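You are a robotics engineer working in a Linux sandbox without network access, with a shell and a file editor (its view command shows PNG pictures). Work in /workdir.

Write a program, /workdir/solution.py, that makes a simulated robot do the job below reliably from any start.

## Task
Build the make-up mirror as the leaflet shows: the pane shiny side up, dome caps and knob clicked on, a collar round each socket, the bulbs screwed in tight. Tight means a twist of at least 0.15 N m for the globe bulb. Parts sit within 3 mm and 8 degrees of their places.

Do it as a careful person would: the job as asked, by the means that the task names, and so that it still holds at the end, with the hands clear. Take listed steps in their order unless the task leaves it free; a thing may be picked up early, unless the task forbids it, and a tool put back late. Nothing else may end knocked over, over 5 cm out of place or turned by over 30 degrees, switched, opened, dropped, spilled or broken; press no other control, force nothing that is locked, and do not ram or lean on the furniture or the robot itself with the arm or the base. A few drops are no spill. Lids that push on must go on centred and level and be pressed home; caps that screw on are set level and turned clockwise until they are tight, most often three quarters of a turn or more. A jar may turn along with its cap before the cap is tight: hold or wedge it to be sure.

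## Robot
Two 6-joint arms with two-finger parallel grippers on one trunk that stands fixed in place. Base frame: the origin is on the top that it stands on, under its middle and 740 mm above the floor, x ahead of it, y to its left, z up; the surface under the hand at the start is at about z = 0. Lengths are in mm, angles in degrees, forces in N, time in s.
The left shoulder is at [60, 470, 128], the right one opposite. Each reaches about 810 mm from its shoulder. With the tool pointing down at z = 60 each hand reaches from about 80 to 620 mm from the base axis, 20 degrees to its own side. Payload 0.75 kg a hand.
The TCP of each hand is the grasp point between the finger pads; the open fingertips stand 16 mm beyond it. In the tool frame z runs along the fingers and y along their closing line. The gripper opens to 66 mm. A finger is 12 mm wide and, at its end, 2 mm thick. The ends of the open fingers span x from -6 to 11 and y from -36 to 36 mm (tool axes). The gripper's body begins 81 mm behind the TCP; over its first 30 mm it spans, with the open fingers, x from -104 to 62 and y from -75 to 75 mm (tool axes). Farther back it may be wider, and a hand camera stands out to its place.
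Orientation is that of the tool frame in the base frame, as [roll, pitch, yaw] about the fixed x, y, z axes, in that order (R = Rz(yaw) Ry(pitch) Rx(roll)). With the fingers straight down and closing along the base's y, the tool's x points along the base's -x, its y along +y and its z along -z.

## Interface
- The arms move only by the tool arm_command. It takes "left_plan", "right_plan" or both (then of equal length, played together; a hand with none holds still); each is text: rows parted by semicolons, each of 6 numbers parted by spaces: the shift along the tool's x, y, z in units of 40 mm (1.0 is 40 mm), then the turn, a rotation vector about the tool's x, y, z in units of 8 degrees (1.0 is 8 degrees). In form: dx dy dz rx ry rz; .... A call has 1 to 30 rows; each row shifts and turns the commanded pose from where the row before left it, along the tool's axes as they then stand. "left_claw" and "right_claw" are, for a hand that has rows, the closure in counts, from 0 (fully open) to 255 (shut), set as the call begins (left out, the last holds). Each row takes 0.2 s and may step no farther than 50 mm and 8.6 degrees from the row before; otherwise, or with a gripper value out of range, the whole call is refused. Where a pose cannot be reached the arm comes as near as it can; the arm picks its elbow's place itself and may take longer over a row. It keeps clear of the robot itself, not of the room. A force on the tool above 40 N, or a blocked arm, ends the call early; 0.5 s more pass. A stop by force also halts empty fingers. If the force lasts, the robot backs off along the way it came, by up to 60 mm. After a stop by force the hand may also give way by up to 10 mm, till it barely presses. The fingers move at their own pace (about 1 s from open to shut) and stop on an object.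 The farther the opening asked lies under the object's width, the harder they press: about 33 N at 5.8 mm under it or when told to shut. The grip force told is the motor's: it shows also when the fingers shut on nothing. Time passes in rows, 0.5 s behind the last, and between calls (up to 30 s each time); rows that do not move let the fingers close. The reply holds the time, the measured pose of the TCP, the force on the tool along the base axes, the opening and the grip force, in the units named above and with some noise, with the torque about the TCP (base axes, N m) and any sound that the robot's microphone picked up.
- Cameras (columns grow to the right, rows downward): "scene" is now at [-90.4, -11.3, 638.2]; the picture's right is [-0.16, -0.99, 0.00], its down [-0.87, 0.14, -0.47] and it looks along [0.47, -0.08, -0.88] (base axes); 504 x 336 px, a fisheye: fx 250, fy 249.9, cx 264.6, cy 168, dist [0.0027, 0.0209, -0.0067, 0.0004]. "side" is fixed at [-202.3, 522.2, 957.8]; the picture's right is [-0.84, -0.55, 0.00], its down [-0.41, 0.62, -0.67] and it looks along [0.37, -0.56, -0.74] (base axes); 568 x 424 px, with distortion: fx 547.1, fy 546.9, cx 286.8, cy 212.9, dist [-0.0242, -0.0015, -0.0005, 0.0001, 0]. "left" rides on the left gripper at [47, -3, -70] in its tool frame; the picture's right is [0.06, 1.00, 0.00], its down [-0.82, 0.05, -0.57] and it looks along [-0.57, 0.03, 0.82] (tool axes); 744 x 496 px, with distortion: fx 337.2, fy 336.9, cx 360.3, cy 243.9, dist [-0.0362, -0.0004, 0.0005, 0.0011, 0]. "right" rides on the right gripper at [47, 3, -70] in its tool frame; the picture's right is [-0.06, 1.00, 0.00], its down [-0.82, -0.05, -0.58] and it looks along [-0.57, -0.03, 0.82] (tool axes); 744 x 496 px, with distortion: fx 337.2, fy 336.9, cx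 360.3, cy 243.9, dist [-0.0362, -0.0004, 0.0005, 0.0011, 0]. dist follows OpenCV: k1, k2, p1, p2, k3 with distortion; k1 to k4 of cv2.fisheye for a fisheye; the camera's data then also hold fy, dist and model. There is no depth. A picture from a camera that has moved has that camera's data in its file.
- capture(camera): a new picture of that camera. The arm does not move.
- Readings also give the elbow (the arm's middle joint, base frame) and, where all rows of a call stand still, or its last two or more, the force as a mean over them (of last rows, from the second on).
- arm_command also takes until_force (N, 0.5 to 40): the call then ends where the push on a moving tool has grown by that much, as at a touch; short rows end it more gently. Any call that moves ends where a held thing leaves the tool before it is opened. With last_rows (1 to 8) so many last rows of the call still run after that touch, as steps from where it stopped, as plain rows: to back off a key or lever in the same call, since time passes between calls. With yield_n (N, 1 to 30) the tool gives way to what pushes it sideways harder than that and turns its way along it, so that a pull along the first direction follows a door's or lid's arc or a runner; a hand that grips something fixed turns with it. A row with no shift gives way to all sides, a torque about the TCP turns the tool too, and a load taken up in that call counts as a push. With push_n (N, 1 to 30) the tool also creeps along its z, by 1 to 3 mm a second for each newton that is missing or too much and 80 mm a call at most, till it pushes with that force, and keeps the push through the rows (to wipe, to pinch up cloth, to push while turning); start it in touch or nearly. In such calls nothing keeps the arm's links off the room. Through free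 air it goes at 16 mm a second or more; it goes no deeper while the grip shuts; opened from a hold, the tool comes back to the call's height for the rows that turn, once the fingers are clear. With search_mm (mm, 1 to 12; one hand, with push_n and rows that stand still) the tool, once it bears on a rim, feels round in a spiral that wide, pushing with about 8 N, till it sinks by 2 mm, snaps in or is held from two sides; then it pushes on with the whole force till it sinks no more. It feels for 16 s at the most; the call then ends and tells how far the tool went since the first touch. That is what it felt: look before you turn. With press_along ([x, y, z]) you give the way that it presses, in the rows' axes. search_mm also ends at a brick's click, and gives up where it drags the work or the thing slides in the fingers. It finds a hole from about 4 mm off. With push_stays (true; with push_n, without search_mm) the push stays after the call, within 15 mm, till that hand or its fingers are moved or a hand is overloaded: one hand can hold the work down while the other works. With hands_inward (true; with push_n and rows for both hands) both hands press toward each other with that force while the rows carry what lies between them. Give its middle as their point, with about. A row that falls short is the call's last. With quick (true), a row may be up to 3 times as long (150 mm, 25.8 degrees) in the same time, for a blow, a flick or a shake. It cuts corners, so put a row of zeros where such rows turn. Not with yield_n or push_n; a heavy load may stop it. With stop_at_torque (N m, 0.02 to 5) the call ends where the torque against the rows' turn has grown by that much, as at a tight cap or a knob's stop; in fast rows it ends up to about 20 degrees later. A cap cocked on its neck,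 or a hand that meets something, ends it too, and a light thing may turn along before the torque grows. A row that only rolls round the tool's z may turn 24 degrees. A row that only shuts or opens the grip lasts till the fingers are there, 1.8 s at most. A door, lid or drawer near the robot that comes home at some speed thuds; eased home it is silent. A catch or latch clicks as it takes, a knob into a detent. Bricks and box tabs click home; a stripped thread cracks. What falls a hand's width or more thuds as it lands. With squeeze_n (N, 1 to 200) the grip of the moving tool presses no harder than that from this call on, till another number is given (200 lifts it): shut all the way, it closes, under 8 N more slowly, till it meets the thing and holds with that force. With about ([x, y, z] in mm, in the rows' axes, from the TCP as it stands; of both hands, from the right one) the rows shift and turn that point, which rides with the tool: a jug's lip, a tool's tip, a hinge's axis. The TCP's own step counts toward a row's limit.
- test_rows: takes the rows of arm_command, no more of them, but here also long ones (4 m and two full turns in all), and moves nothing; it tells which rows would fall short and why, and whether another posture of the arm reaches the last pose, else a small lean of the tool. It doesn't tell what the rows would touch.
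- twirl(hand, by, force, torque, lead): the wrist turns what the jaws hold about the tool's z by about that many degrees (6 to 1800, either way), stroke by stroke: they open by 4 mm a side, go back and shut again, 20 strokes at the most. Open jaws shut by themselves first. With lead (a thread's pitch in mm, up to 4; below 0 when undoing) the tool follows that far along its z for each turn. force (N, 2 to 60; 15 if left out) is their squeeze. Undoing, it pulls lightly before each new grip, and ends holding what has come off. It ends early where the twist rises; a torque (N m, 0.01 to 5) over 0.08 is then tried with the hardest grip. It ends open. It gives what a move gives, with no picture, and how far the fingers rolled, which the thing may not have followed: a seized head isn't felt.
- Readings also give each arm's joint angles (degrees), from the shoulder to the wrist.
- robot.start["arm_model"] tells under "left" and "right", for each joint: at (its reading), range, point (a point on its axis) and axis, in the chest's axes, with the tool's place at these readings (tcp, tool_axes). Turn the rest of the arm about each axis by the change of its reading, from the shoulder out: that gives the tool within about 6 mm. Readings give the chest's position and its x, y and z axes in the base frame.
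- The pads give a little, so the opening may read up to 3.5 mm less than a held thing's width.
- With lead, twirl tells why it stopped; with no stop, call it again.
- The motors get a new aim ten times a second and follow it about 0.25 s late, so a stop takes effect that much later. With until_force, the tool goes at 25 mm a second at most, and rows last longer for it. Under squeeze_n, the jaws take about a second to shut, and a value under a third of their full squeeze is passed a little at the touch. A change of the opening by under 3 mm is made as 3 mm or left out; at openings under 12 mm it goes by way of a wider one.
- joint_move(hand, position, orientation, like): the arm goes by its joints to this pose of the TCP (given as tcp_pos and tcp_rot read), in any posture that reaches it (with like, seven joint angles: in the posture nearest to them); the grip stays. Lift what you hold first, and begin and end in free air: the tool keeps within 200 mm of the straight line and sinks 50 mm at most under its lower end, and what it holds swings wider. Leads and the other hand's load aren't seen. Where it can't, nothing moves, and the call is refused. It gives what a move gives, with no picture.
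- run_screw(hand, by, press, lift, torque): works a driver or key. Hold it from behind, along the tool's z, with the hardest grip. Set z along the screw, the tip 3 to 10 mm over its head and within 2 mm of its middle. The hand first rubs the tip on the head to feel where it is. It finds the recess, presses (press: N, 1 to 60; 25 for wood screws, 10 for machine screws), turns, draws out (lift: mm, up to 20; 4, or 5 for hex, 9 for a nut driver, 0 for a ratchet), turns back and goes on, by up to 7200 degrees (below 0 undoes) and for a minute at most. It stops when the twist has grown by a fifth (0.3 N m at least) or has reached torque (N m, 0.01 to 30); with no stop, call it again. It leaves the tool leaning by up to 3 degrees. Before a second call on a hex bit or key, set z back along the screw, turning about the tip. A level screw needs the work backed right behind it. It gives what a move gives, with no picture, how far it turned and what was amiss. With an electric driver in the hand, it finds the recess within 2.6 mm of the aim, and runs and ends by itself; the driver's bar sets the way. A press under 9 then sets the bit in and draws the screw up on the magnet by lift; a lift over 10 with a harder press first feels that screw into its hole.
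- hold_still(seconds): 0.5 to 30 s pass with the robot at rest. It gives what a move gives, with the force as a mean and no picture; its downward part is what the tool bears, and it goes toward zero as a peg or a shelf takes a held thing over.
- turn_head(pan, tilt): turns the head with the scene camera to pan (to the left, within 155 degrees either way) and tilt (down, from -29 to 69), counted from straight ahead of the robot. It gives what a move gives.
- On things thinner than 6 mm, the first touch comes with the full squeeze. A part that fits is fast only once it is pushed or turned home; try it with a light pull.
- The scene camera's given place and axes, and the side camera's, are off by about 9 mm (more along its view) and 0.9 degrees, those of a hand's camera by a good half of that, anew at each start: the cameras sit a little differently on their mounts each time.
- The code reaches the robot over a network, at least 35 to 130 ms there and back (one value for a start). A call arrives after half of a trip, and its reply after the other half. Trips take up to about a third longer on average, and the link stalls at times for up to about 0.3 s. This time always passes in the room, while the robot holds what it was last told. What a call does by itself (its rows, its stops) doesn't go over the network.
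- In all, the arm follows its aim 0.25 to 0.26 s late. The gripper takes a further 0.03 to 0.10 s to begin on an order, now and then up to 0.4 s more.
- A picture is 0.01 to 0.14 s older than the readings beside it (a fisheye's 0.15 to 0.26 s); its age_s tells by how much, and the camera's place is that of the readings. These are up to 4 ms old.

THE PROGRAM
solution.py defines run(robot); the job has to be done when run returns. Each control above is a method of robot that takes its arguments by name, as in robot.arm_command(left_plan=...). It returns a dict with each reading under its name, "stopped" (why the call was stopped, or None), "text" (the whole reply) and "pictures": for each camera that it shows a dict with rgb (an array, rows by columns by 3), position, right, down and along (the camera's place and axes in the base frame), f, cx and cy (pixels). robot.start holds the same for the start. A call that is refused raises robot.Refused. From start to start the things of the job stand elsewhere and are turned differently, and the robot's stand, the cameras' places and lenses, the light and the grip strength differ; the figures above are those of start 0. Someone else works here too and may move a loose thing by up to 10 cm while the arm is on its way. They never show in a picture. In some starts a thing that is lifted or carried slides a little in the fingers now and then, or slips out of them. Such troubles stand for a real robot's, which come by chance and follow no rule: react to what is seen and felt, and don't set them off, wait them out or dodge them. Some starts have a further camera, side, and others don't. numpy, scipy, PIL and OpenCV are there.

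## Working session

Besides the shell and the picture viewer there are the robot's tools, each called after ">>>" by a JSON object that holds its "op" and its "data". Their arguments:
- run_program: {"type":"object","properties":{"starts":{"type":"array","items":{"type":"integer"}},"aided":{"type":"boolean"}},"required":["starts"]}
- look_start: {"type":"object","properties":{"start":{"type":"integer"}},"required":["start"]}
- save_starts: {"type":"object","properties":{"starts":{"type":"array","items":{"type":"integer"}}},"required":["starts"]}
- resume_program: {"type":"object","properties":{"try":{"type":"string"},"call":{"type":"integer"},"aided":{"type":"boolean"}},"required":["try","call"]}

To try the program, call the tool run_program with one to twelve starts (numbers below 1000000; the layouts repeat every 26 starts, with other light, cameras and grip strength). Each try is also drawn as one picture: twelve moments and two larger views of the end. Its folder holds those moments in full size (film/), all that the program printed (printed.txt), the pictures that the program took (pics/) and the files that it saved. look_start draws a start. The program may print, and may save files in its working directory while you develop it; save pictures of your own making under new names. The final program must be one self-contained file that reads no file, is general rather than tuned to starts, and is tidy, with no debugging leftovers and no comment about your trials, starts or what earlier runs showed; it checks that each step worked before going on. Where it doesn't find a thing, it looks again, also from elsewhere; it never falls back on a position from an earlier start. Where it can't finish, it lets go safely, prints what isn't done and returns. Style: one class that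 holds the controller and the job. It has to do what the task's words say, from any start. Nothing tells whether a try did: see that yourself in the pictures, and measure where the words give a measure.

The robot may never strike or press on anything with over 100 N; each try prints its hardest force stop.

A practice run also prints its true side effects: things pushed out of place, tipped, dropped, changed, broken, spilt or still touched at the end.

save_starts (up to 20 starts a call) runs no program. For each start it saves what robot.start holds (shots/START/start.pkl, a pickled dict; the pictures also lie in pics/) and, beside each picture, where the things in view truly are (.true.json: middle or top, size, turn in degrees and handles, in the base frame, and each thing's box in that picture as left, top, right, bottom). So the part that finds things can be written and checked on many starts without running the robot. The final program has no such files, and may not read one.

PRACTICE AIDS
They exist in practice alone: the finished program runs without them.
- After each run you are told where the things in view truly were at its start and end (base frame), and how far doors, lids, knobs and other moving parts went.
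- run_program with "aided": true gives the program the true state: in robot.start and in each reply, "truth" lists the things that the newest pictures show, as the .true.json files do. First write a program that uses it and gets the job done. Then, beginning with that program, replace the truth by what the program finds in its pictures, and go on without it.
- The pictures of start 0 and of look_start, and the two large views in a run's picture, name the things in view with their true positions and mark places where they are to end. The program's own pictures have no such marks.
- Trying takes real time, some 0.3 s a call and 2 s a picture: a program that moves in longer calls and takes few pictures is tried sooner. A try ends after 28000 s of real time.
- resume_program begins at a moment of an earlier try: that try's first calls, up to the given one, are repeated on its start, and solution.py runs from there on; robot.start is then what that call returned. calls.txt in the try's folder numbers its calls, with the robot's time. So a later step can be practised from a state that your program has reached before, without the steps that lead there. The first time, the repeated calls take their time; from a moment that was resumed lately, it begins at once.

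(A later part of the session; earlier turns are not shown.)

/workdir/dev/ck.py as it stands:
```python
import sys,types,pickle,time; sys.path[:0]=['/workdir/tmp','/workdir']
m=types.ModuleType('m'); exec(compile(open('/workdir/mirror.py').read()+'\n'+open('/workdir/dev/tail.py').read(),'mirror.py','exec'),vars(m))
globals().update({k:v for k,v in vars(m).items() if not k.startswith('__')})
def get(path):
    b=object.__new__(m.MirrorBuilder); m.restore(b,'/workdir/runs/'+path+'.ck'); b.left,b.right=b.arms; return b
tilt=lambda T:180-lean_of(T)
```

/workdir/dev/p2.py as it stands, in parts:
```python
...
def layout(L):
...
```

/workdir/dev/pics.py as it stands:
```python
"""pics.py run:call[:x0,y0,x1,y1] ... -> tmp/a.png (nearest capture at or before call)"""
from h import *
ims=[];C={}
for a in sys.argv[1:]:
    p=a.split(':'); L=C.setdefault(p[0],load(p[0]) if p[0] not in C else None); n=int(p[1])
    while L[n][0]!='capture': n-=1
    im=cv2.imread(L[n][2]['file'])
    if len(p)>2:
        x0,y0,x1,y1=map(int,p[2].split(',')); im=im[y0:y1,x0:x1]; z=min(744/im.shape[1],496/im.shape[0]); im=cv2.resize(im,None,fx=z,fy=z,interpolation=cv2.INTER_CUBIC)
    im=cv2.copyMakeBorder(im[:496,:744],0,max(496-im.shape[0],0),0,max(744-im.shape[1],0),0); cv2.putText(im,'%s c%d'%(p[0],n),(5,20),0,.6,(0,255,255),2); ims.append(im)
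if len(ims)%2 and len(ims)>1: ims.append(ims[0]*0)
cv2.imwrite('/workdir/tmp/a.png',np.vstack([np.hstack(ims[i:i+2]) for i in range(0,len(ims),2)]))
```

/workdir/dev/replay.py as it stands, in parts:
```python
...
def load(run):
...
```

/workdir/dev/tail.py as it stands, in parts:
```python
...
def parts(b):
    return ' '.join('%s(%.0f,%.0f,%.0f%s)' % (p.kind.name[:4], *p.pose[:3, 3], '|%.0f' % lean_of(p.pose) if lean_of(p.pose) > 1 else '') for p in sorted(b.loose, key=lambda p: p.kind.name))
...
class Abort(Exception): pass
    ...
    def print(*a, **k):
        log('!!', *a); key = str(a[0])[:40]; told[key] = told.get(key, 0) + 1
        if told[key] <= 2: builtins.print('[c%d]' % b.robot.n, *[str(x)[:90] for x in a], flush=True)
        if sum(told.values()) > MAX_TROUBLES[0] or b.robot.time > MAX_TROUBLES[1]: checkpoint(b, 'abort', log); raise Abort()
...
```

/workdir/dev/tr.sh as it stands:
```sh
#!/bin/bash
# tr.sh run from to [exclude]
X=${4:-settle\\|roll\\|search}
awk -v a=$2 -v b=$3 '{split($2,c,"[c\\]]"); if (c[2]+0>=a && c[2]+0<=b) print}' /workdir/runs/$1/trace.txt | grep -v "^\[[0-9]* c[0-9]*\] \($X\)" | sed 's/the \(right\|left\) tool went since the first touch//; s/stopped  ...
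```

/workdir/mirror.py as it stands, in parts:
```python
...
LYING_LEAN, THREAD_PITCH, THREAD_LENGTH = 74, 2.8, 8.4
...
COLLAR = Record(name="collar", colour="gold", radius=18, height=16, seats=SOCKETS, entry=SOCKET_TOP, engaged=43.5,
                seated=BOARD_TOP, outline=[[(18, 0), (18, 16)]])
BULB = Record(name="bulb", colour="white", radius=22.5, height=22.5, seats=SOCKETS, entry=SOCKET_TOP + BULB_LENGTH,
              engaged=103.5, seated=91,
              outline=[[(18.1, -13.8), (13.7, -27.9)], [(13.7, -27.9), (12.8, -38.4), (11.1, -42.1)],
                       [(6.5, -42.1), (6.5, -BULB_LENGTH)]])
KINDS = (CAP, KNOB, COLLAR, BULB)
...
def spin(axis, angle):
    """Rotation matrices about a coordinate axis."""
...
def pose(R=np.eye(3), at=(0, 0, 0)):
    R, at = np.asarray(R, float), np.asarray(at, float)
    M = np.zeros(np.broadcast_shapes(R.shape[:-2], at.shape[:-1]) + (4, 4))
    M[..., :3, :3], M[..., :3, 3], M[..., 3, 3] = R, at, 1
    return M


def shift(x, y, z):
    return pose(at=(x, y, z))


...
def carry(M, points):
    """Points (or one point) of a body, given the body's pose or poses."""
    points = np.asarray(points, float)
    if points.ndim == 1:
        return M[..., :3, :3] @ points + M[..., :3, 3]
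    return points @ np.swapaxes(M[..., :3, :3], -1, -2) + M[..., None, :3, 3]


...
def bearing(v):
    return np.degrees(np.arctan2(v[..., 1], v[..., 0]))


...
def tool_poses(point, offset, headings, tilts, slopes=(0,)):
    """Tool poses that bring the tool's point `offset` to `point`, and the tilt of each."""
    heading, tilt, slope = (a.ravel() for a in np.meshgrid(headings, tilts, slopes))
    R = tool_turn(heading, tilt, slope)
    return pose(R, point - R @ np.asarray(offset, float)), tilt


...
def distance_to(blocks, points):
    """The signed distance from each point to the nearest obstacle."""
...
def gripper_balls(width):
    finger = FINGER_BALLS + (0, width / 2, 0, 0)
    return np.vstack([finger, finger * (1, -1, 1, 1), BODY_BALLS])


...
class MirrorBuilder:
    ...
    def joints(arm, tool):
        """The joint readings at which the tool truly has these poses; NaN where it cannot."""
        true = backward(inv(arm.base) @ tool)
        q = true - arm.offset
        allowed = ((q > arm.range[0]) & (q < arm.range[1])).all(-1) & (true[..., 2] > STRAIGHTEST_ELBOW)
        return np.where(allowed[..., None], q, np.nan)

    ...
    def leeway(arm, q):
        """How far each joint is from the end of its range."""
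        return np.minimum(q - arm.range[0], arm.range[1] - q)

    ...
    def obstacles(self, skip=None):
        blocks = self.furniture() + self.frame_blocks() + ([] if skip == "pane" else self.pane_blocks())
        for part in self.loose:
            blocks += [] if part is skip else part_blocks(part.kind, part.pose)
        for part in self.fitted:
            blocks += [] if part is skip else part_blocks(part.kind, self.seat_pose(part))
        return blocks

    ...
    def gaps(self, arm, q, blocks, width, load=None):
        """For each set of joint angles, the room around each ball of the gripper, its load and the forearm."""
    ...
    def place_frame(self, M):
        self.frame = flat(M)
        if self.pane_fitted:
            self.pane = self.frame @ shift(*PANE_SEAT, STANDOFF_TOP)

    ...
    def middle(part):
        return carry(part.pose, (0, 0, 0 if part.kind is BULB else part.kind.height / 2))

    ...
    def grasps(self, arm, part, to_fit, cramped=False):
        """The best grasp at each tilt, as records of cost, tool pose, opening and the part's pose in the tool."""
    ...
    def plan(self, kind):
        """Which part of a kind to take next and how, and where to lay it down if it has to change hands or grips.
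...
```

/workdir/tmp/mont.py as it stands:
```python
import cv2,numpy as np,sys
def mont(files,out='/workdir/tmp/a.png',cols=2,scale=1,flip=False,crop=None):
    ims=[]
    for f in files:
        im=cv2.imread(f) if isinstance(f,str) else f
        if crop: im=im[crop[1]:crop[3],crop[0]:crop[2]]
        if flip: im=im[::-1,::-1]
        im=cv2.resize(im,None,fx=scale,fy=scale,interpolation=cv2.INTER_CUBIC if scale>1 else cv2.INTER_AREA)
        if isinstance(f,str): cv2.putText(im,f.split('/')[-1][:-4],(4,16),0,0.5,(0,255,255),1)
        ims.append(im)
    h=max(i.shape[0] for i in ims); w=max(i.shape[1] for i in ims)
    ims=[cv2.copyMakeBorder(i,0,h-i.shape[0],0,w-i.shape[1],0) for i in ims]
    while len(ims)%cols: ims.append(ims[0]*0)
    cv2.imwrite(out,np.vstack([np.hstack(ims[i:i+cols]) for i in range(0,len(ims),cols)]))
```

```bash
cd /workdir/dev; for x in "019_start44 106" "020_start56 182" "022_start67 290" "023_start78 122" "023_start79 124" "023_start79 249"; do set -- $x; echo "== $x"; W=110 ./tr.sh $1 $(($2-8)) 2000 'settle\|roll\|search' | grep -E "plan " | head -7 | awk '{printf "%s %s %s %s %s %s %s %s %s %s %s %s %s %s\n",$1,$3,$4,$5,$6,$7,$8,$9,$10,$11,$12,$13,$14,$17}' | grep -v "lean 0 .*xx" | head -7; done
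```

```text
== 019_start44 106
[c98] dome cap left at [232. 228. -0.] lean 0 tilt 0 cost 
[c109] dome cap left at [254. 123. 32.] lean 0 tilt 0 cost 
[c127] dome cap left at [435. 410. 0.] lean 0 tilt 0 cost 
[c152] dome cap left at [163. 249. -0.] lean 0 tilt 8 cost 
[c176] dome cap left at [246. 352. -0.] lean 0 tilt 24 cost 
[c200] knob left at [82. 63. -0.] lean 0 tilt 24 cost 4.6 
[c221] collar right at [ 408. -542. -0.] lean 0 tilt 0 cost 
== 020_start56 182
[c176] dome cap left at [161. 602. -0.] lean 0 tilt 16 cost 
[c185] dome cap left at [179. 589. -0.] lean 0 tilt 16 cost 
[c212] knob left at [175. 236. -0.] lean 0 tilt 0 cost 1.2 
[c235] collar right at [ 479. -319. -0.] lean 0 tilt 0 cost 
[c255] collar right at [302. -78. -1.] lean 0 tilt 8 cost 1.8 
[c283] collar right at [ 310. -158. -1.] lean 0 tilt 16 cost 
[c303] collar left at [157. 7. -0.] lean 0 tilt 8 cost 4.1 
== 022_start67 290
[c284] collar right at [ 148. -313. -1.] lean 0 tilt 24 cost 
[c293] collar right at [ 150. -316. -1.] lean 0 tilt 24 cost 
[c316] collar right at [ 654. -233. -2.] lean 0 tilt 32 cost 
[c342] bulb right at [ 123. -165. 20.] lean 68 tilt 16 cost [
[c355] bulb right at [ 289. -240. 23.] lean 71 tilt 32 cost 
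[c417] bulb right at [ 395. -256. 66.] lean 2 tilt 40 cost 
[c480] bulb right at [ 375. -452. 22.] lean 71 tilt 32 cost 
== 023_start78 122
[c115] dome cap left at [275. 123. -0.] lean 0 tilt 16 cost 
[c125] dome cap left at [186. 103. -0.] lean 0 tilt 16 cost 
[c148] dome cap right at [ 120. -118. -0.] lean 0 tilt 24 
[c165] dome cap left at [ 82. 150. 0.] lean 0 tilt 32 
[c191] dome cap left at [291. 127. 9.] lean 90 tilt 8 cost [170.
[c206] dome cap right at [169. 121. 9.] lean 90 tilt 32 cost 
[c209] dome cap left at [178. 116. 9.] lean 90 tilt 0 cost [170.
== 023_start79 124
[c117] dome cap left at [231. 338. 0.] lean 0 tilt 0 cost 
[c132] dome cap left at [309. 517. -0.] lean 0 tilt 0 cost 
[c153] dome cap left at [230. 338. -0.] lean 0 tilt 0 cost 
[c172] dome cap left at [ 56. 208. -0.] lean 0 tilt 32 
[c199] knob left at [273. 442. -0.] lean 0 tilt 0 cost 1.6 
[c220] collar right at [ 353. -358. -1.] lean 0 tilt 0 cost 
[c242] collar right at [ 265. -266. -1.] lean 0 tilt 0 cost 
== 023_start79 249
[c242] collar right at [ 265. -266. -1.] lean 0 tilt 0 cost 
[c258] collar right at [ 278. -373. -0.] lean 0 tilt 0 cost 
[c288] collar right at [ 169. -133. -1.] lean 0 tilt 8 cost 
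[c313] collar left at [171. -48. -1.] lean 0 tilt 16 cost 4.7 
[c338] collar left at [ 87. -99. -1.] lean 0 tilt 40 cost 
[c406] collar right at [ 269. -268. -1.] lean 0 tilt 24 cost [150.
[c425] collar left at [148. 121. -1.] lean 0 tilt 16 cost 3.9 
```

```bash
cd /workdir/dev; cat > mc.py <<'E'
"""mc.py N seed [kinds]: planner coverage for dropped parts"""
from p2 import *
import collections
def dropped(b,part,rng,way):
    kind=part.kind; p=part.pose[:3,3].copy(); d=rng.uniform(0,360); u=spin(2,d)[:,0]; far=rng.uniform(0,130)
    blocks=b.obstacles(skip=part)
    def at(s):
        c=p+u*s
        if kind is BULB: return pose(spin(2,d+yaw)@spin(1,LYING_LEAN),(c[0],c[1],22.5))
        if way=='up': return pose(at=(c[0],c[1],0))
        if way=='top': return pose(spin(1,180),(c[0],c[1],kind.height))
        return pose(spin(2,d+90+yaw/9)@spin(1,90),(c[0],c[1],kind.radius))@shift(0,0,-kind.height/2)
    def free(M):
        if kind is BULB: return (distance_to(blocks,carry(M,[(0,0,0),(0,0,-32),(0,0,-52)]))>(22.5,14,8)).all()
        c=carry(M,(0,0,kind.height/2)); return distance_to(blocks,c[None])[0]>kind.radius+.3 and c[0]>-60 and abs(c[1])<760
    for _ in range(50):
        yaw=rng.uniform(-180,180)
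        if free(at(0)): break
    else: return None
    s=0
    while s<(far if way=='side' or kind is BULB else far/2) and free(at(s+1)): s+=1
    return at(s)
def cases(N,seed,kinds):
    rng=np.random.default_rng(seed); W={}
    for i in range(N):
        L=int(rng.integers(26)); 
        if L not in W: W[L]=layout(L)
        w=W[L]; b=object.__new__(m.MirrorBuilder); vars(b).update(vars(w)); b.pane_fitted=True; b.place_frame(b.frame)
        kind=kinds[i%len(kinds)]; k=[j for j,x in enumerate(KINDS) if x is kind][0]
        b.fitted=[Record(kind=x,seat=s,height=x.seated,done=True,tries=0) for x in KINDS[:k] for s in range(len(x.seats))]
        mine=[p for p in w.loose if p.kind is kind and p.pose[2,3]<30 and not (L==18 and p.pose[0,3]<0)]
        if not mine: continue
        old=mine[rng.integers(len(mine))]
        b.loose=[p for p in w.loose if any(p.kind is x for x in KINDS[k+1:])]+[old]
        way=rng.choice(['side','side','up','top'] if kind is not COLLAR else ['up','up','side']) if kind is not BULB else 'lie'
        M=dropped(b,old,rng,way)
        if M is None: continue
        b.loose[-1]=Record(kind=kind,pose=M,doubt=500)
        for a in b.arms: a.q=a.home.copy()
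        yield i,L,b,kind,str(way),M
def solvable(b,kind):
    for n in range(5):
        try: p=b.plan(kind)
        except RuntimeError: return False
        if not p.lay: return True
        b.loose[-1]=Record(kind=kind,pose=p.lay.place.pose,doubt=500)
    return False
if __name__=='__main__':
    kinds=[k for k in KINDS if len(sys.argv)<4 or k.name[0] in sys.argv[3]]
    n=collections.Counter(); bad=collections.defaultdict(list); t=time.time()
    for i,L,b,kind,way,M in cases(int(sys.argv[1]),int(sys.argv[2]),kinds):
        n[kind.name,way]+=1
        part=b.loose[-1]; room=distance_to(b.obstacles(skip=part),b.middle(part)[None])[0]-kind.radius
        if not solvable(b,kind): bad[kind.name,way].append('%d:L%d(%.0f,%.0f)r%.0f'%(i,L,*M[:2,3],room))
    for k in sorted(n): print(k,len(bad[k]),'/',n[k],' '.join(bad[k][:14]))
    print(time.time()-t)
E
export OMP_NUM_THREADS=1; (timeout 550 python mc.py 400 1 dk > ../tmp/m1.txt 2>&1 & timeout 550 python mc.py 240 2 cb > ../tmp/m2.txt 2>&1; wait); cat ../tmp/m1.txt ../tmp/m2.txt
```

```text
('dome cap', 'side') 31 / 105 42:L13(72,55)r25 44:L10(463,335)r1 48:L7(63,20)r1 54:L7(90,136)r94 66:L16(139,565)r1 86:L21(59,344)r1 96:L4(531,329)r4 122:L14(180,466)r15 136:L14(50,96)r40 144:L13(148,73)r16 146:L0(112,143)r109 148:L24(62,215)r140 150:L15(40,370)r6 162:L10(551,344)r1
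('dome cap', 'top') 3 / 60 120:L9(175,97)r27 220:L8(213,218)r1 388:L19(187,194)r13
('dome cap', 'up') 0 / 35 
('knob', 'side') 28 / 114 13:L4(182,197)r1 27:L20(85,358)r1 51:L24(245,378)r14 69:L4(188,211)r1 81:L16(76,329)r28 85:L12(375,338)r0 93:L9(168,418)r12 107:L15(-38,131)r49 121:L8(204,139)r1 125:L10(189,338)r6 155:L6(534,176)r1 159:L9(176,445)r1 187:L10(192,332)r1 191:L2(290,168)r1
('knob', 'top') 4 / 50 1:L24(299,415)r61 53:L4(170,230)r19 211:L24(277,420)r64 225:L24(299,386)r33
('knob', 'up') 0 / 32 
482.3398377895355
('bulb', 'lie') 1 / 120 215:L9(136,-352)r0
('collar', 'side') 11 / 29 70:L10(88,-306)r19 72:L17(273,-362)r1 114:L19(214,-254)r4 120:L15(342,-206)r0 122:L0(637,-396)r33 140:L16(298,-205)r0 142:L24(610,-160)r41 176:L11(323,-166)r1 178:L24(60,-119)r57 180:L0(688,-381)r41 214:L5(-36,-285)r78
('collar', 'up') 0 / 91 
196.46744346618652
```

```bash
cd /workdir/dev; W=130 ./tr.sh 023_start78 185 300 'roll\|search\|measure_frame'; python pics.py 023_start78:193 023_start78:199 023_start78:205 023_start78:212 023_start78:258 023_start78:252
```

```text
[c186] settle [-0.56 0.61 -1.07]
[c188] press 3 [ 0.11 -0.58 52.86] F [ 0.88 -0.5 6.75] w 16.6 heard: snap
[c189] click True [ 0.11 -0.58 52.86]
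[c191] insert DONE seat 1
[c191] plan dome cap left at [291. 127. 9.] lean 90 tilt 8 cost 11.9 relay [170. 120. 9.]
[c193] track n 64 share 1.00 z 8.9 lean 89.2
[c194] settle [-1.61 0.31 0.68]
[c195] settle [ 0.85 -0.52 0.07]
[c197] pick True w 16.6
[c200] track n 36 share 1.00 z 48.6 lean 91.1
[c200] measure_grip [-4.56 0.12 14.07] [ 0.99 0. -0.12]
[c202] settle [-0.77 1.81 -1.15]
[c203] press 1.5 [-111.55 182.6 14.85] F [-1.73 4.88 0.81] w 16.6 
[c206] plan dome cap right at [169. 121. 9.] lean 90 tilt 32 cost 5.8 
[c209] pick False w 37.8
[c209] plan dome cap left at [178. 116. 9.] lean 90 tilt 0 cost 12.2 relay [170. 120. 9.]
[c212] track n 30 share 0.47 z 10.7 lean 98.5
[c212] !! the dome cap is no longer where it was
[c215] plan dome cap right at [168. 120. 9.] lean 90 tilt 32 cost 6.1 
[c218] pick False w 37.8
[c218] plan dome cap right at [178. 116. 9.] lean 90 tilt 24 cost 14.4 relay [ 550. -520. 9.]
[c220] pick False w 37.8
[c220] plan dome cap right at [172. 119. 3.] lean 0 tilt 32 cost 3.1 
[c222] pick False w 37.8
[c222] plan dome cap right at [178. 116. 10.] lean 90 tilt 24 cost 14.4 relay [ 550. -520. 9.]
[c224] track n 54 share 0.84 z 9.9 lean 94.6
[c225] settle [ 0.66 -1.22 -1.25]
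[c226] settle [0.2 0.63 0.25]
[c228] pick True w 16.6
[c231] track n 38 share 0.90 z 48.4 lean 95.6
[c231] measure_grip [13.14 -0. 7.99] [-0.87 -0. 0.5 ]
[c233] settle [ 0.16 -1.3 1.25]
[c234] press 1.5 [ 128.77 -327.4 16.8 ] F [-6.9 -0.18 0.41] w 16.6 
[c237] plan dome cap right at [ 552. -521. 9.] lean 90 tilt 32 cost 5.3 
[c239] pick False w 37.6
[c239] plan dome cap right at [ 545. -533. 9.] lean 90 tilt 0 cost 9.8 relay [ 550. -520. 9.]
[c241] track n 63 share 0.98 z 9.2 lean 90.6
[c242] settle [-0.08 -0.61 -3.45]
[c243] settle [-0.41 0.02 0.52]
[c245] pick True w 16.8
[c247] track n 38 share 1.00 z 49.2 lean 90.1
[c247] measure_grip [-5.43 -0.08 11.96] [1. 0. 0.01]
[c250] settle [0.7 0.02 0.79]
[c251] press 1.5 [ 129.25 -326.18 15.42] F [ 6.99 -1.17 1.35] w 16.8 
[c254] plan dome cap right at [ 552. -520. 9.] lean 90 tilt 32 cost 5.2 
[c256] pick False w 37.8
[c256] plan dome cap right at [ 545. -530. 10.] lean 90 tilt 0 cost 10.0 relay [ 550. -520. 9.]
[c258] track n 38 share 0.59 z 8.1 lean 76.7
[c258] !! the dome cap is no longer where it was
[c261] plan dome cap right at [ 546. -519. 9.] lean 90 tilt 32 cost 5.4 
[c263] pick False w 37.8
[c263] plan dome cap right at [ 545. -531. 10.] lean 90 tilt 0 cost 11.7 relay [ 550. -520. 9.]
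[c265] track n 34 share 0.53 z 9.4 lean 85.8
[c265] !! the dome cap is no longer where it was
[c268] plan dome cap right at [ 546. -519. 9.] lean 90 tilt 32 cost 5.0 
[c270] track n 64 share 1.00 z 9.4 lean 91.3
[c271] settle [-0.53 -0.33 -1.06]
[c272] settle [-0.62 0.42 -0.24]
[c274] pick True w 16.6
[c277] track n 36 share 0.92 z 80.3 lean 1.2
[c277] measure_grip [10.95 -0.03 16.4 ] [-0.85 0. -0.53]
[c283] settle [-0.24 0.15 0.64]
[c285] press 3 [-0.62 1.38 54.37] F [ 1.11 -1.03 5.89] w 16.6 
[c287] click True [-1. 1.08 51.69]
[c289] insert DONE seat 3
[c289] checkpoint step3
[c289] plan knob left at [338. 193. -0.] lean 0 tilt 24 cost 5.3 
[c293] settle [-1.25 -1.66 0.61]
[c295] settle [-0.09 0.44 -0.72]
[c297] pick True w 22.7
[c299] track n 42 share 1.00 z 69.0 lean 0.7
[c299] measure_grip [ 8.43 0.02 19.61] [-0.4 0. -0.92]
```

View /workdir/tmp/a.png

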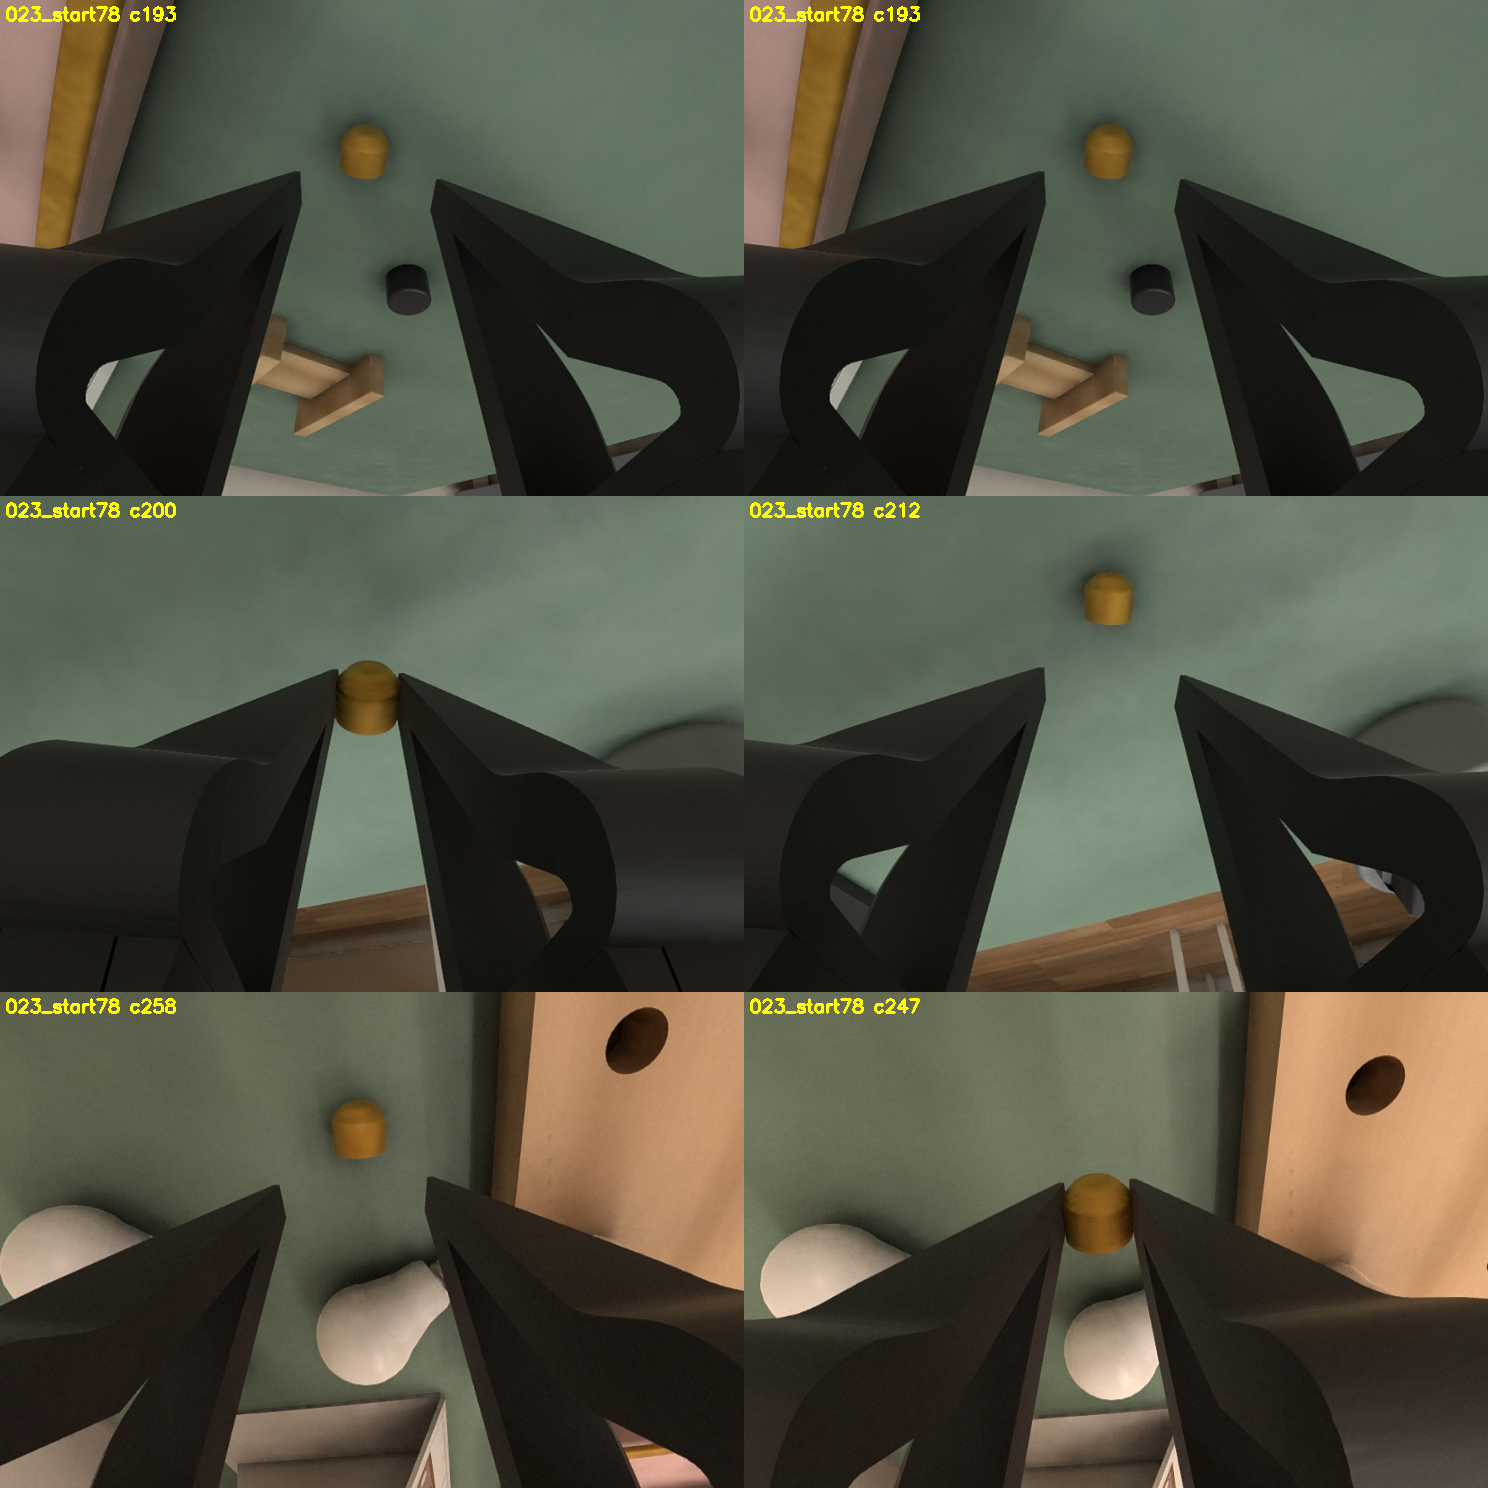

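```bash
cd /workdir/dev; cat h.py; cat c6.py; tail -8 replay.py; python pics.py 023_start78:209 023_start78:218 023_start78:220 023_start78:239 023_start78:256 023_start78:263
```

```text
"""harness: b,views = play(run, until=call)  -- replays a run with its own (or the current) code"""
import sys,types,io,contextlib,re; sys.path.insert(0,'/workdir/dev')
from replay import *
from numpy.linalg import inv,norm
def play(run,stop=None,current=False,quiet=True,hook=None):
    src=open(f'/workdir/runs/{run}/solution.py').read()
    if current: src=open('/workdir/mirror.py').read()+'\n'+(src[src.index('import pickle, time as _time'):] if 'import pickle, time as _time' in src else '')
    m=types.ModuleType('m'); exec(compile(src,'sol','exec'),vars(m)); R=Replay(run,stop); m.Rec=lambda r:r; m.checkpoint=lambda *a:None; import os; os.chdir('/workdir/tmp')
    box=m.Record(views=[],b=None,m=m,R=R)
    look=m.MirrorBuilder.look
    def look2(s,arm,*a,**k):
        v=look(s,arm,*a,**k); box.b=s; v.n=R.n; v.file=R.file; v.arm=arm; v.grip=arm.held and arm.held.grip.copy(); v.frame=s.frame; box.views=box.views[-3:]+[v]; return v
    m.MirrorBuilder.look=look2
    if hook: hook(m,box)
    with contextlib.redirect_stdout(io.StringIO() if quiet else sys.stdout),contextlib.redirect_stderr(io.StringIO() if quiet else sys.stderr):
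        try: m.run(R)
        except End as e: box.end=str(e)
    return box
def show(m,v,items,zoom=2,reach=2,around=None,size=300):
    im=cv2.resize(np.clip(v.image[...,::-1]-6,0,255).astype(np.uint8),None,fx=zoom,fy=zoom,interpolation=cv2.INTER_CUBIC)
    for tr,M in items:
      for points,ahead,away,colour in tr(v,M):
        if not len(points): continue
        at=m.project(v,points,M); normal=m.unit(m.project(v,ahead,M)-at)@[[0,-1],[1,0]]; normal*=np.sign((normal*(m.project(v,away,M)-at)).sum(1))[:,None]
        f,c=m.find_edges(v,at,normal,colour,reach); d=((f-at)*normal).sum(1); free=m.in_view(v,at)
        for a,dd,cc,fr in zip(at,d,c,free):
            if fr: cv2.circle(im,tuple(int(x*zoom+(zoom-1)/2+.5) for x in a),2 if zoom>1 else 1,(255,0,0) if not cc else (0,255,0) if abs(dd)<.9 else (0,0,255),-1)
    if around is not None:
        c=(m.project(v,np.asarray(around,float))*zoom).astype(int); im=im[max(c[1]-size,0):c[1]+size,max(c[0]-size,0):c[0]+size]
    return im
from h import *
run,n=sys.argv[1],int(sys.argv[2])
keep={}
def hook(m,box):
    fa=m.MirrorBuilder.find_again
    def g(s,view,part):
        keep.update(view=view,part=part,pose=part.pose.copy(),b=s); return fa(s,view,part)
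    m.MirrorBuilder.find_again=g
box=play(run,stop=n+1,hook=hook); m=box.m; v,p,b=keep['view'],keep['part'],keep['b']
seen=b.fit_bulb(v,keep['pose'][:3,3]) if p.kind is m.BULB else b.fit_part(v,p.kind,keep['pose'],(4,4,2,5,5,0))
print(keep['pose'][:3,3],seen.pose[:3,3],m.lean_of(seen.pose),seen.share,seen.whole,seen.count)
tr=lambda v,M:m.part_traces(v,M,p.kind)
a=show(m,v,[(tr,keep['pose'])],around=keep['pose'][:3,3],size=250); c=show(m,v,[(tr,seen.pose)],around=keep['pose'][:3,3],size=250)
cv2.imwrite('/workdir/tmp/a.png',np.hstack([a,c]))
    if hidden: cv2.drawContours(im,cv2.findContours(view.hidden,cv2.RETR_LIST,cv2.CHAIN_APPROX_NONE)[0],-1,(255,0,255),1)
    im=cv2.resize(im,None,fx=zoom,fy=zoom,interpolation=cv2.INTER_CUBIC)
    for traces,M,col in items:
        for t in traces(view,M):
            if len(t[0]):
                for u in m.project(view,t[0],M):
                    if abs(u).max()<2000: cv2.circle(im,tuple(int(round((a*zoom+(zoom-1)/2)*8)) for a in u),8,col,-1,shift=3)
    return im
```

View /workdir/tmp/a.png

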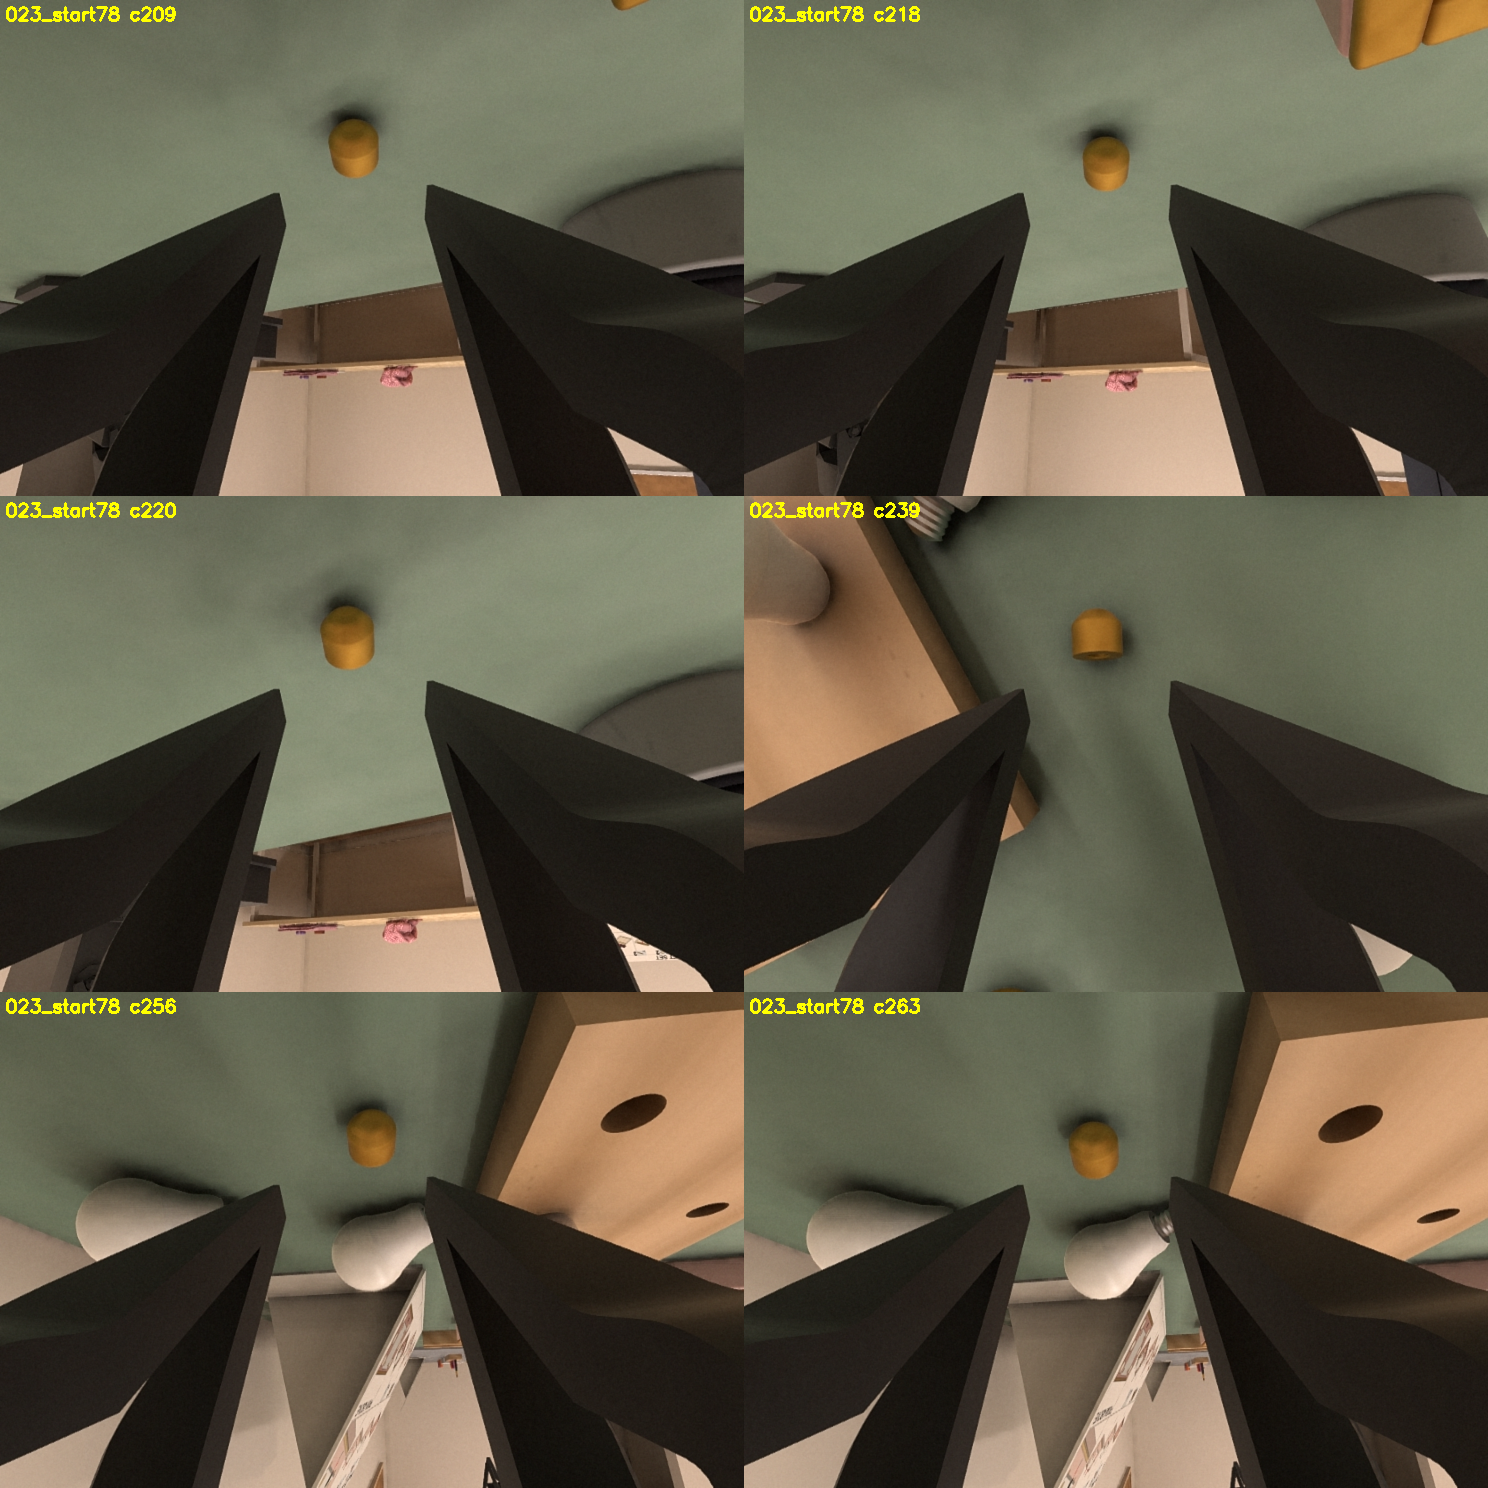

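```bash
cd /workdir/dev; python pics.py 023_start78:239:290,90,420,180 023_start78:231:290,130,440,260 023_start78:209:290,100,420,190 023_start78:193:330,240,480,340
```

```text
(no output)
```

View /workdir/tmp/a.png

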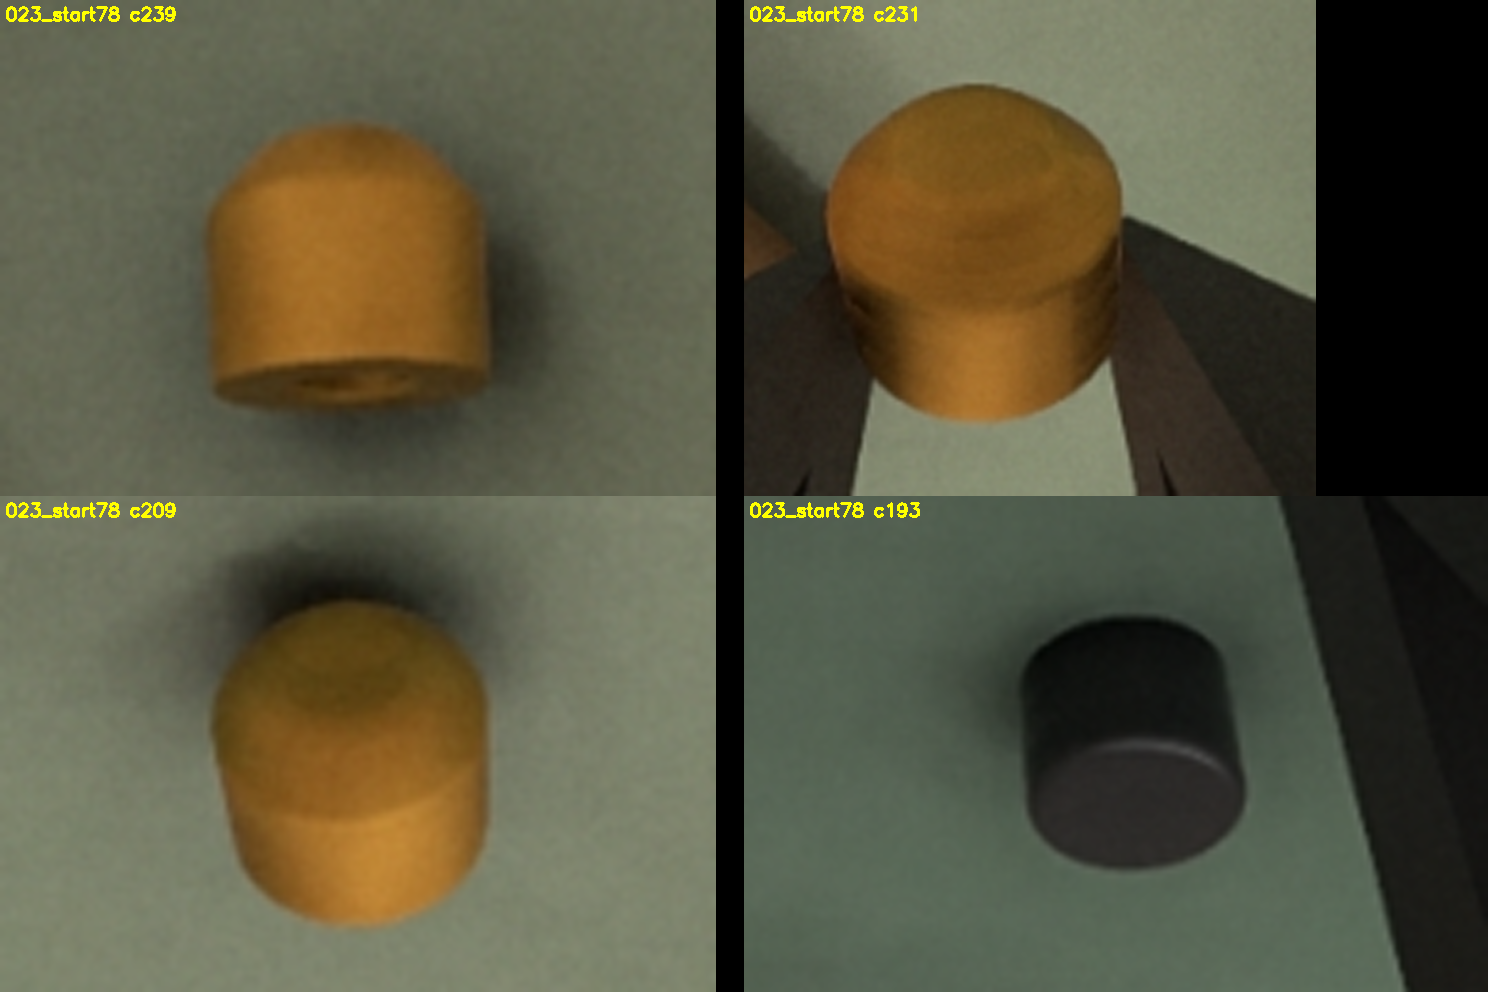

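```bash
cd /workdir/dev; export OMP_NUM_THREADS=1; cat > d4.py <<'E'
from p2 import *
b=layout(18); b.pane_fitted=True; b.place_frame(b.frame)
print(parts(b)); print(b.right.base[:3,3], b.right.offset)
b.loose=[p for p in b.loose if p.kind is BULB]
print('     '+''.join('%4d'%x for x in range(-70,71,10)))
for y in range(-380,-199,10):
    row=''
    for x in range(-70,71,10):
        p=Record(kind=COLLAR,pose=pose(at=(x,y,0)))
        g=b.grasps(b.right,p,False); c=b.grasps(b.right,p,False,True)
        row+='%4s'%('%.0f'%g[0].cost if g else 'c%.0f'%c[0].cost if c else '.')
    print('%5d'%y+row)
E
python d4.py; python - <<'E'
import json,glob
for s in (18,):
    for f in glob.glob('/workdir/shots/%d/*.true.json'%s)+glob.glob('/workdir/shots/%d/pics/*.true.json'%s):
        d=json.load(open(f)); 
        print(f,[ (t.get('name'),t.get('middle')) for t in (d if isinstance(d,list) else d.get('things',[])) if 'collar' in str(t.get('name'))])
E
```

```text
bulb(605,-380,21|71) bulb(407,-255,66|4) bulb(299,-542,21|68) bulb(208,-338,21|69) bulb(498,-367,22|94) bulb(2,-121,23|68) coll(207,-224,-1) coll(263,-248,-1) coll(408,-542,-0) coll(116,-325,-1) coll(183,-447,-0) coll(-37,-347,0) dome(435,410,0) dome(232,228,-0) dome(246,352,-0) dome(162,248,-0) knob(82,62,-0)
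[  53.8 -471.7  128.7] [ 0.  -0.2  0.3 -2.2  1.2  2. ]
      -70 -60 -50 -40 -30 -20 -10   0  10  20  30  40  50  60  70
 -380   .   .   .   .   .   .   .   .   .   .   .   .   .   .   .
 -370   .   .   .   .   .   .   .   .   .   .   .   .   .   .   .
 -360   .   .   .   .   .   .   .   .   .   .   .   .   .   .  c8
 -350   .   .   .   .   .   .   .   .   .   .   .   .  c7  c6   6
 -340   .   .   .   .   .   .  13  c8  c8  12   9   8   6   5   4
 -330   .   .   .   . c11  c9  11   9   8   7   6   5   5   4   4
 -320   .   .   . c11  11  10   9   8   7   6   6   5   5   4   4
 -310   .   .  11  11  10  10   8   7   6   5   5   4   4   4   4
 -300   . c11 c10  10   9   8   7   6   5   5   5   5   4   4   4
 -290   .  11  10  10   9   8   7   6   5   5   5   4   4   4   3
 -280   .  12  10   9   8   7   6   6   5   5   5   4   4   4   3
 -270 c11  10  10   9   7   7   6   6   5   5   5   4   4   4   3
 -260 c11  10  10   9   7   7   6   5   5   5   5   4   4   4   3
 -250   .  10  10   9   7   7   6   6   5   5   5   4   4   4   3
 -240   .  10  10   9   8   7   6   6   5   5   5   4   4   4   3
 -230   .  11  10   9   8   7   6   6   5   5   5   5   4   4   4
 -220   . c10  10   9   8   7   7   6   5   5   5   5   4   4   4
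 -210   .   .  11  10   9   7   7   6   6   5   5   5   4   4   4
 -200   .   .  12  11  10   8   7   6   6   5   5   5   5   4   4
/workdir/shots/18/pics/000_side.true.json [('socket collar', None), ('socket collar', None), ('socket collar', None), ('socket collar', None), ('socket collar', None), ('socket collar', None)]
/workdir/shots/18/pics/000_scene.true.json [('socket collar', None), ('socket collar', None), ('socket collar', None), ('socket collar', None), ('socket collar', None), ('socket collar', None)]
/workdir/shots/18/pics/000_right.true.json [('socket collar', None), ('socket collar', None), ('socket collar', None), ('socket collar', None), ('socket collar', None), ('socket collar', None)]
/workdir/shots/18/pics/000_left.true.json [('socket collar', None), ('socket collar', None), ('socket collar', None), ('socket collar', None), ('socket collar', None), ('socket collar', None)]
```

```bash
cd /workdir/dev; export OMP_NUM_THREADS=1; cat > d5.py <<'E'
from p2 import *
b=layout(18); b.pane_fitted=True; b.place_frame(b.frame)
b.loose=[p for p in b.loose if p.kind is BULB]; arm=b.right; blocks=b.obstacles()
def slack(tools,width):
    q=b.joints(arm,tools); ok=~np.isnan(q).any(1); s=np.full(len(q),-99.)
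    if ok.any():
        g=b.gaps(arm,q[ok],blocks,width); s[ok]=np.minimum(g[:,np.r_[gripper_balls(width)[:,3],[36]*4]>9].min(1),3*b.leeway(arm,q[ok]).min(1))
    return s,q
for c in (-37,-347),(-26,-342):
  for width in 66,:
   for slope in 0,15,30,45:
    best=[]
    for side in -1,1:
      for sl in {slope,-slope}:
        tools,tilts=tool_poses(np.array([*c,12.]),(3.8,side*(width/2+1),15.7),np.arange(0,360,4),np.arange(-64,65,2),(sl,))
        s,q=slack(tools,width); i=s.argmax(); best.append((round(s[i],1),side,sl,tilts[i],round(tilt(tools[i])),round(bearing(tools[i,:3,2])),q[i].round(),tools[i,:3,1].round(2)))
    best.sort(key=lambda x:-x[0]); print(c,width,*best[0]); print('       ',*best[1])
E
python d5.py; ls ../exp ../runs | head -60 | tr '\n' ' '
```

```text
(-37, -347) 66 3.9 1 0 58 58 -156 [  75.   13.  145.   46.   72. -164.] [ 0.4 -0.9  0. ]
        -0.7 -1 0 -50 50 -160 [ 76.   7. 148.  46.  65.  20.] [-0.3  0.9  0. ]
(-37, -347) 66 2.9 -1 15 -52 54 -159 [ 76.   7. 148.  47.  68.   1.] [-0.5  0.8  0.3]
        2.3 1 15 52 54 -157 [  75.   11.  146.   45.   68. -144.] [ 0.2 -0.9  0.3]
(-37, -347) 66 6.0 -1 30 -54 59 -160 [ 73.  10. 148.  48.  73. -19.] [-0.6  0.7  0.5]
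        5.3 1 -30 64 68 -154 [ 74.  17. 144.  46.  80. 159.] [ 0.6 -0.7 -0.5]
(-37, -347) 66 8.4 -1 45 -50 63 -159 [ 72.  11. 148.  47.  76. -38.] [-0.6  0.4  0.7]
        1.8 1 -45 64 72 -147 [ 76.  20. 141.  42.  85. 143.] [ 0.6 -0.4 -0.7]
(-26, -342) 66 8.0 1 0 56 56 -156 [  74.   12.  144.   44.   72. -163.] [ 0.4 -0.9  0. ]
        3.2 -1 0 -48 48 -160 [ 74.   6. 147.  43.  65.  22.] [-0.3  0.9  0. ]
(-26, -342) 66 6.7 -1 15 -50 52 -160 [ 74.   6. 147.  45.  68.   1.] [-0.5  0.8  0.3]
        4.6 1 15 46 48 -158 [  75.    7.  146.   42.   65. -139.] [ 0.1 -1.   0.3]
(-26, -342) 66 11.1 -1 30 -48 55 -160 [ 73.   6. 148.  45.  71. -18.] [-0.6  0.6  0.5]
        9.9 1 -30 64 68 -154 [ 71.  18. 142.  44.  81. 160.] [ 0.6 -0.7 -0.5]
(-26, -342) 66 10.0 -1 45 -44 59 -156 [ 73.   9. 146.  44.  76. -38.] [-0.6  0.3  0.7]
        5.1 1 -45 60 69 -146 [ 75.  19. 140.  40.  85. 143.] [ 0.6 -0.4 -0.7]
../exp: collars.py full.py ins.py keep.py pane.py prep.py screw.py search.py  ../runs: 003_start0 004_start17 004_start6 004_start7 005_start6 006_start6 007_start6 008_start6 009_start0 009_start11 009_start24 009_start6 010_start0 010_start6 011_start17 011_start6 012_start17 012_start6 013_start6 014_start17 015_start24 015_start6 016_start0 016_start17 016_start24 016_start6 017_start26 017_start27 017_start28 017_start29 017_start30 017_start31 017_start32 017_start33 017_start34 017_start35 017_start36 017_start37 018_start38 018_start39 018_start40 018_start41 019_start42 019_start43 019_start44 019_start45 019_start46 019_start47 019_start48 
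```

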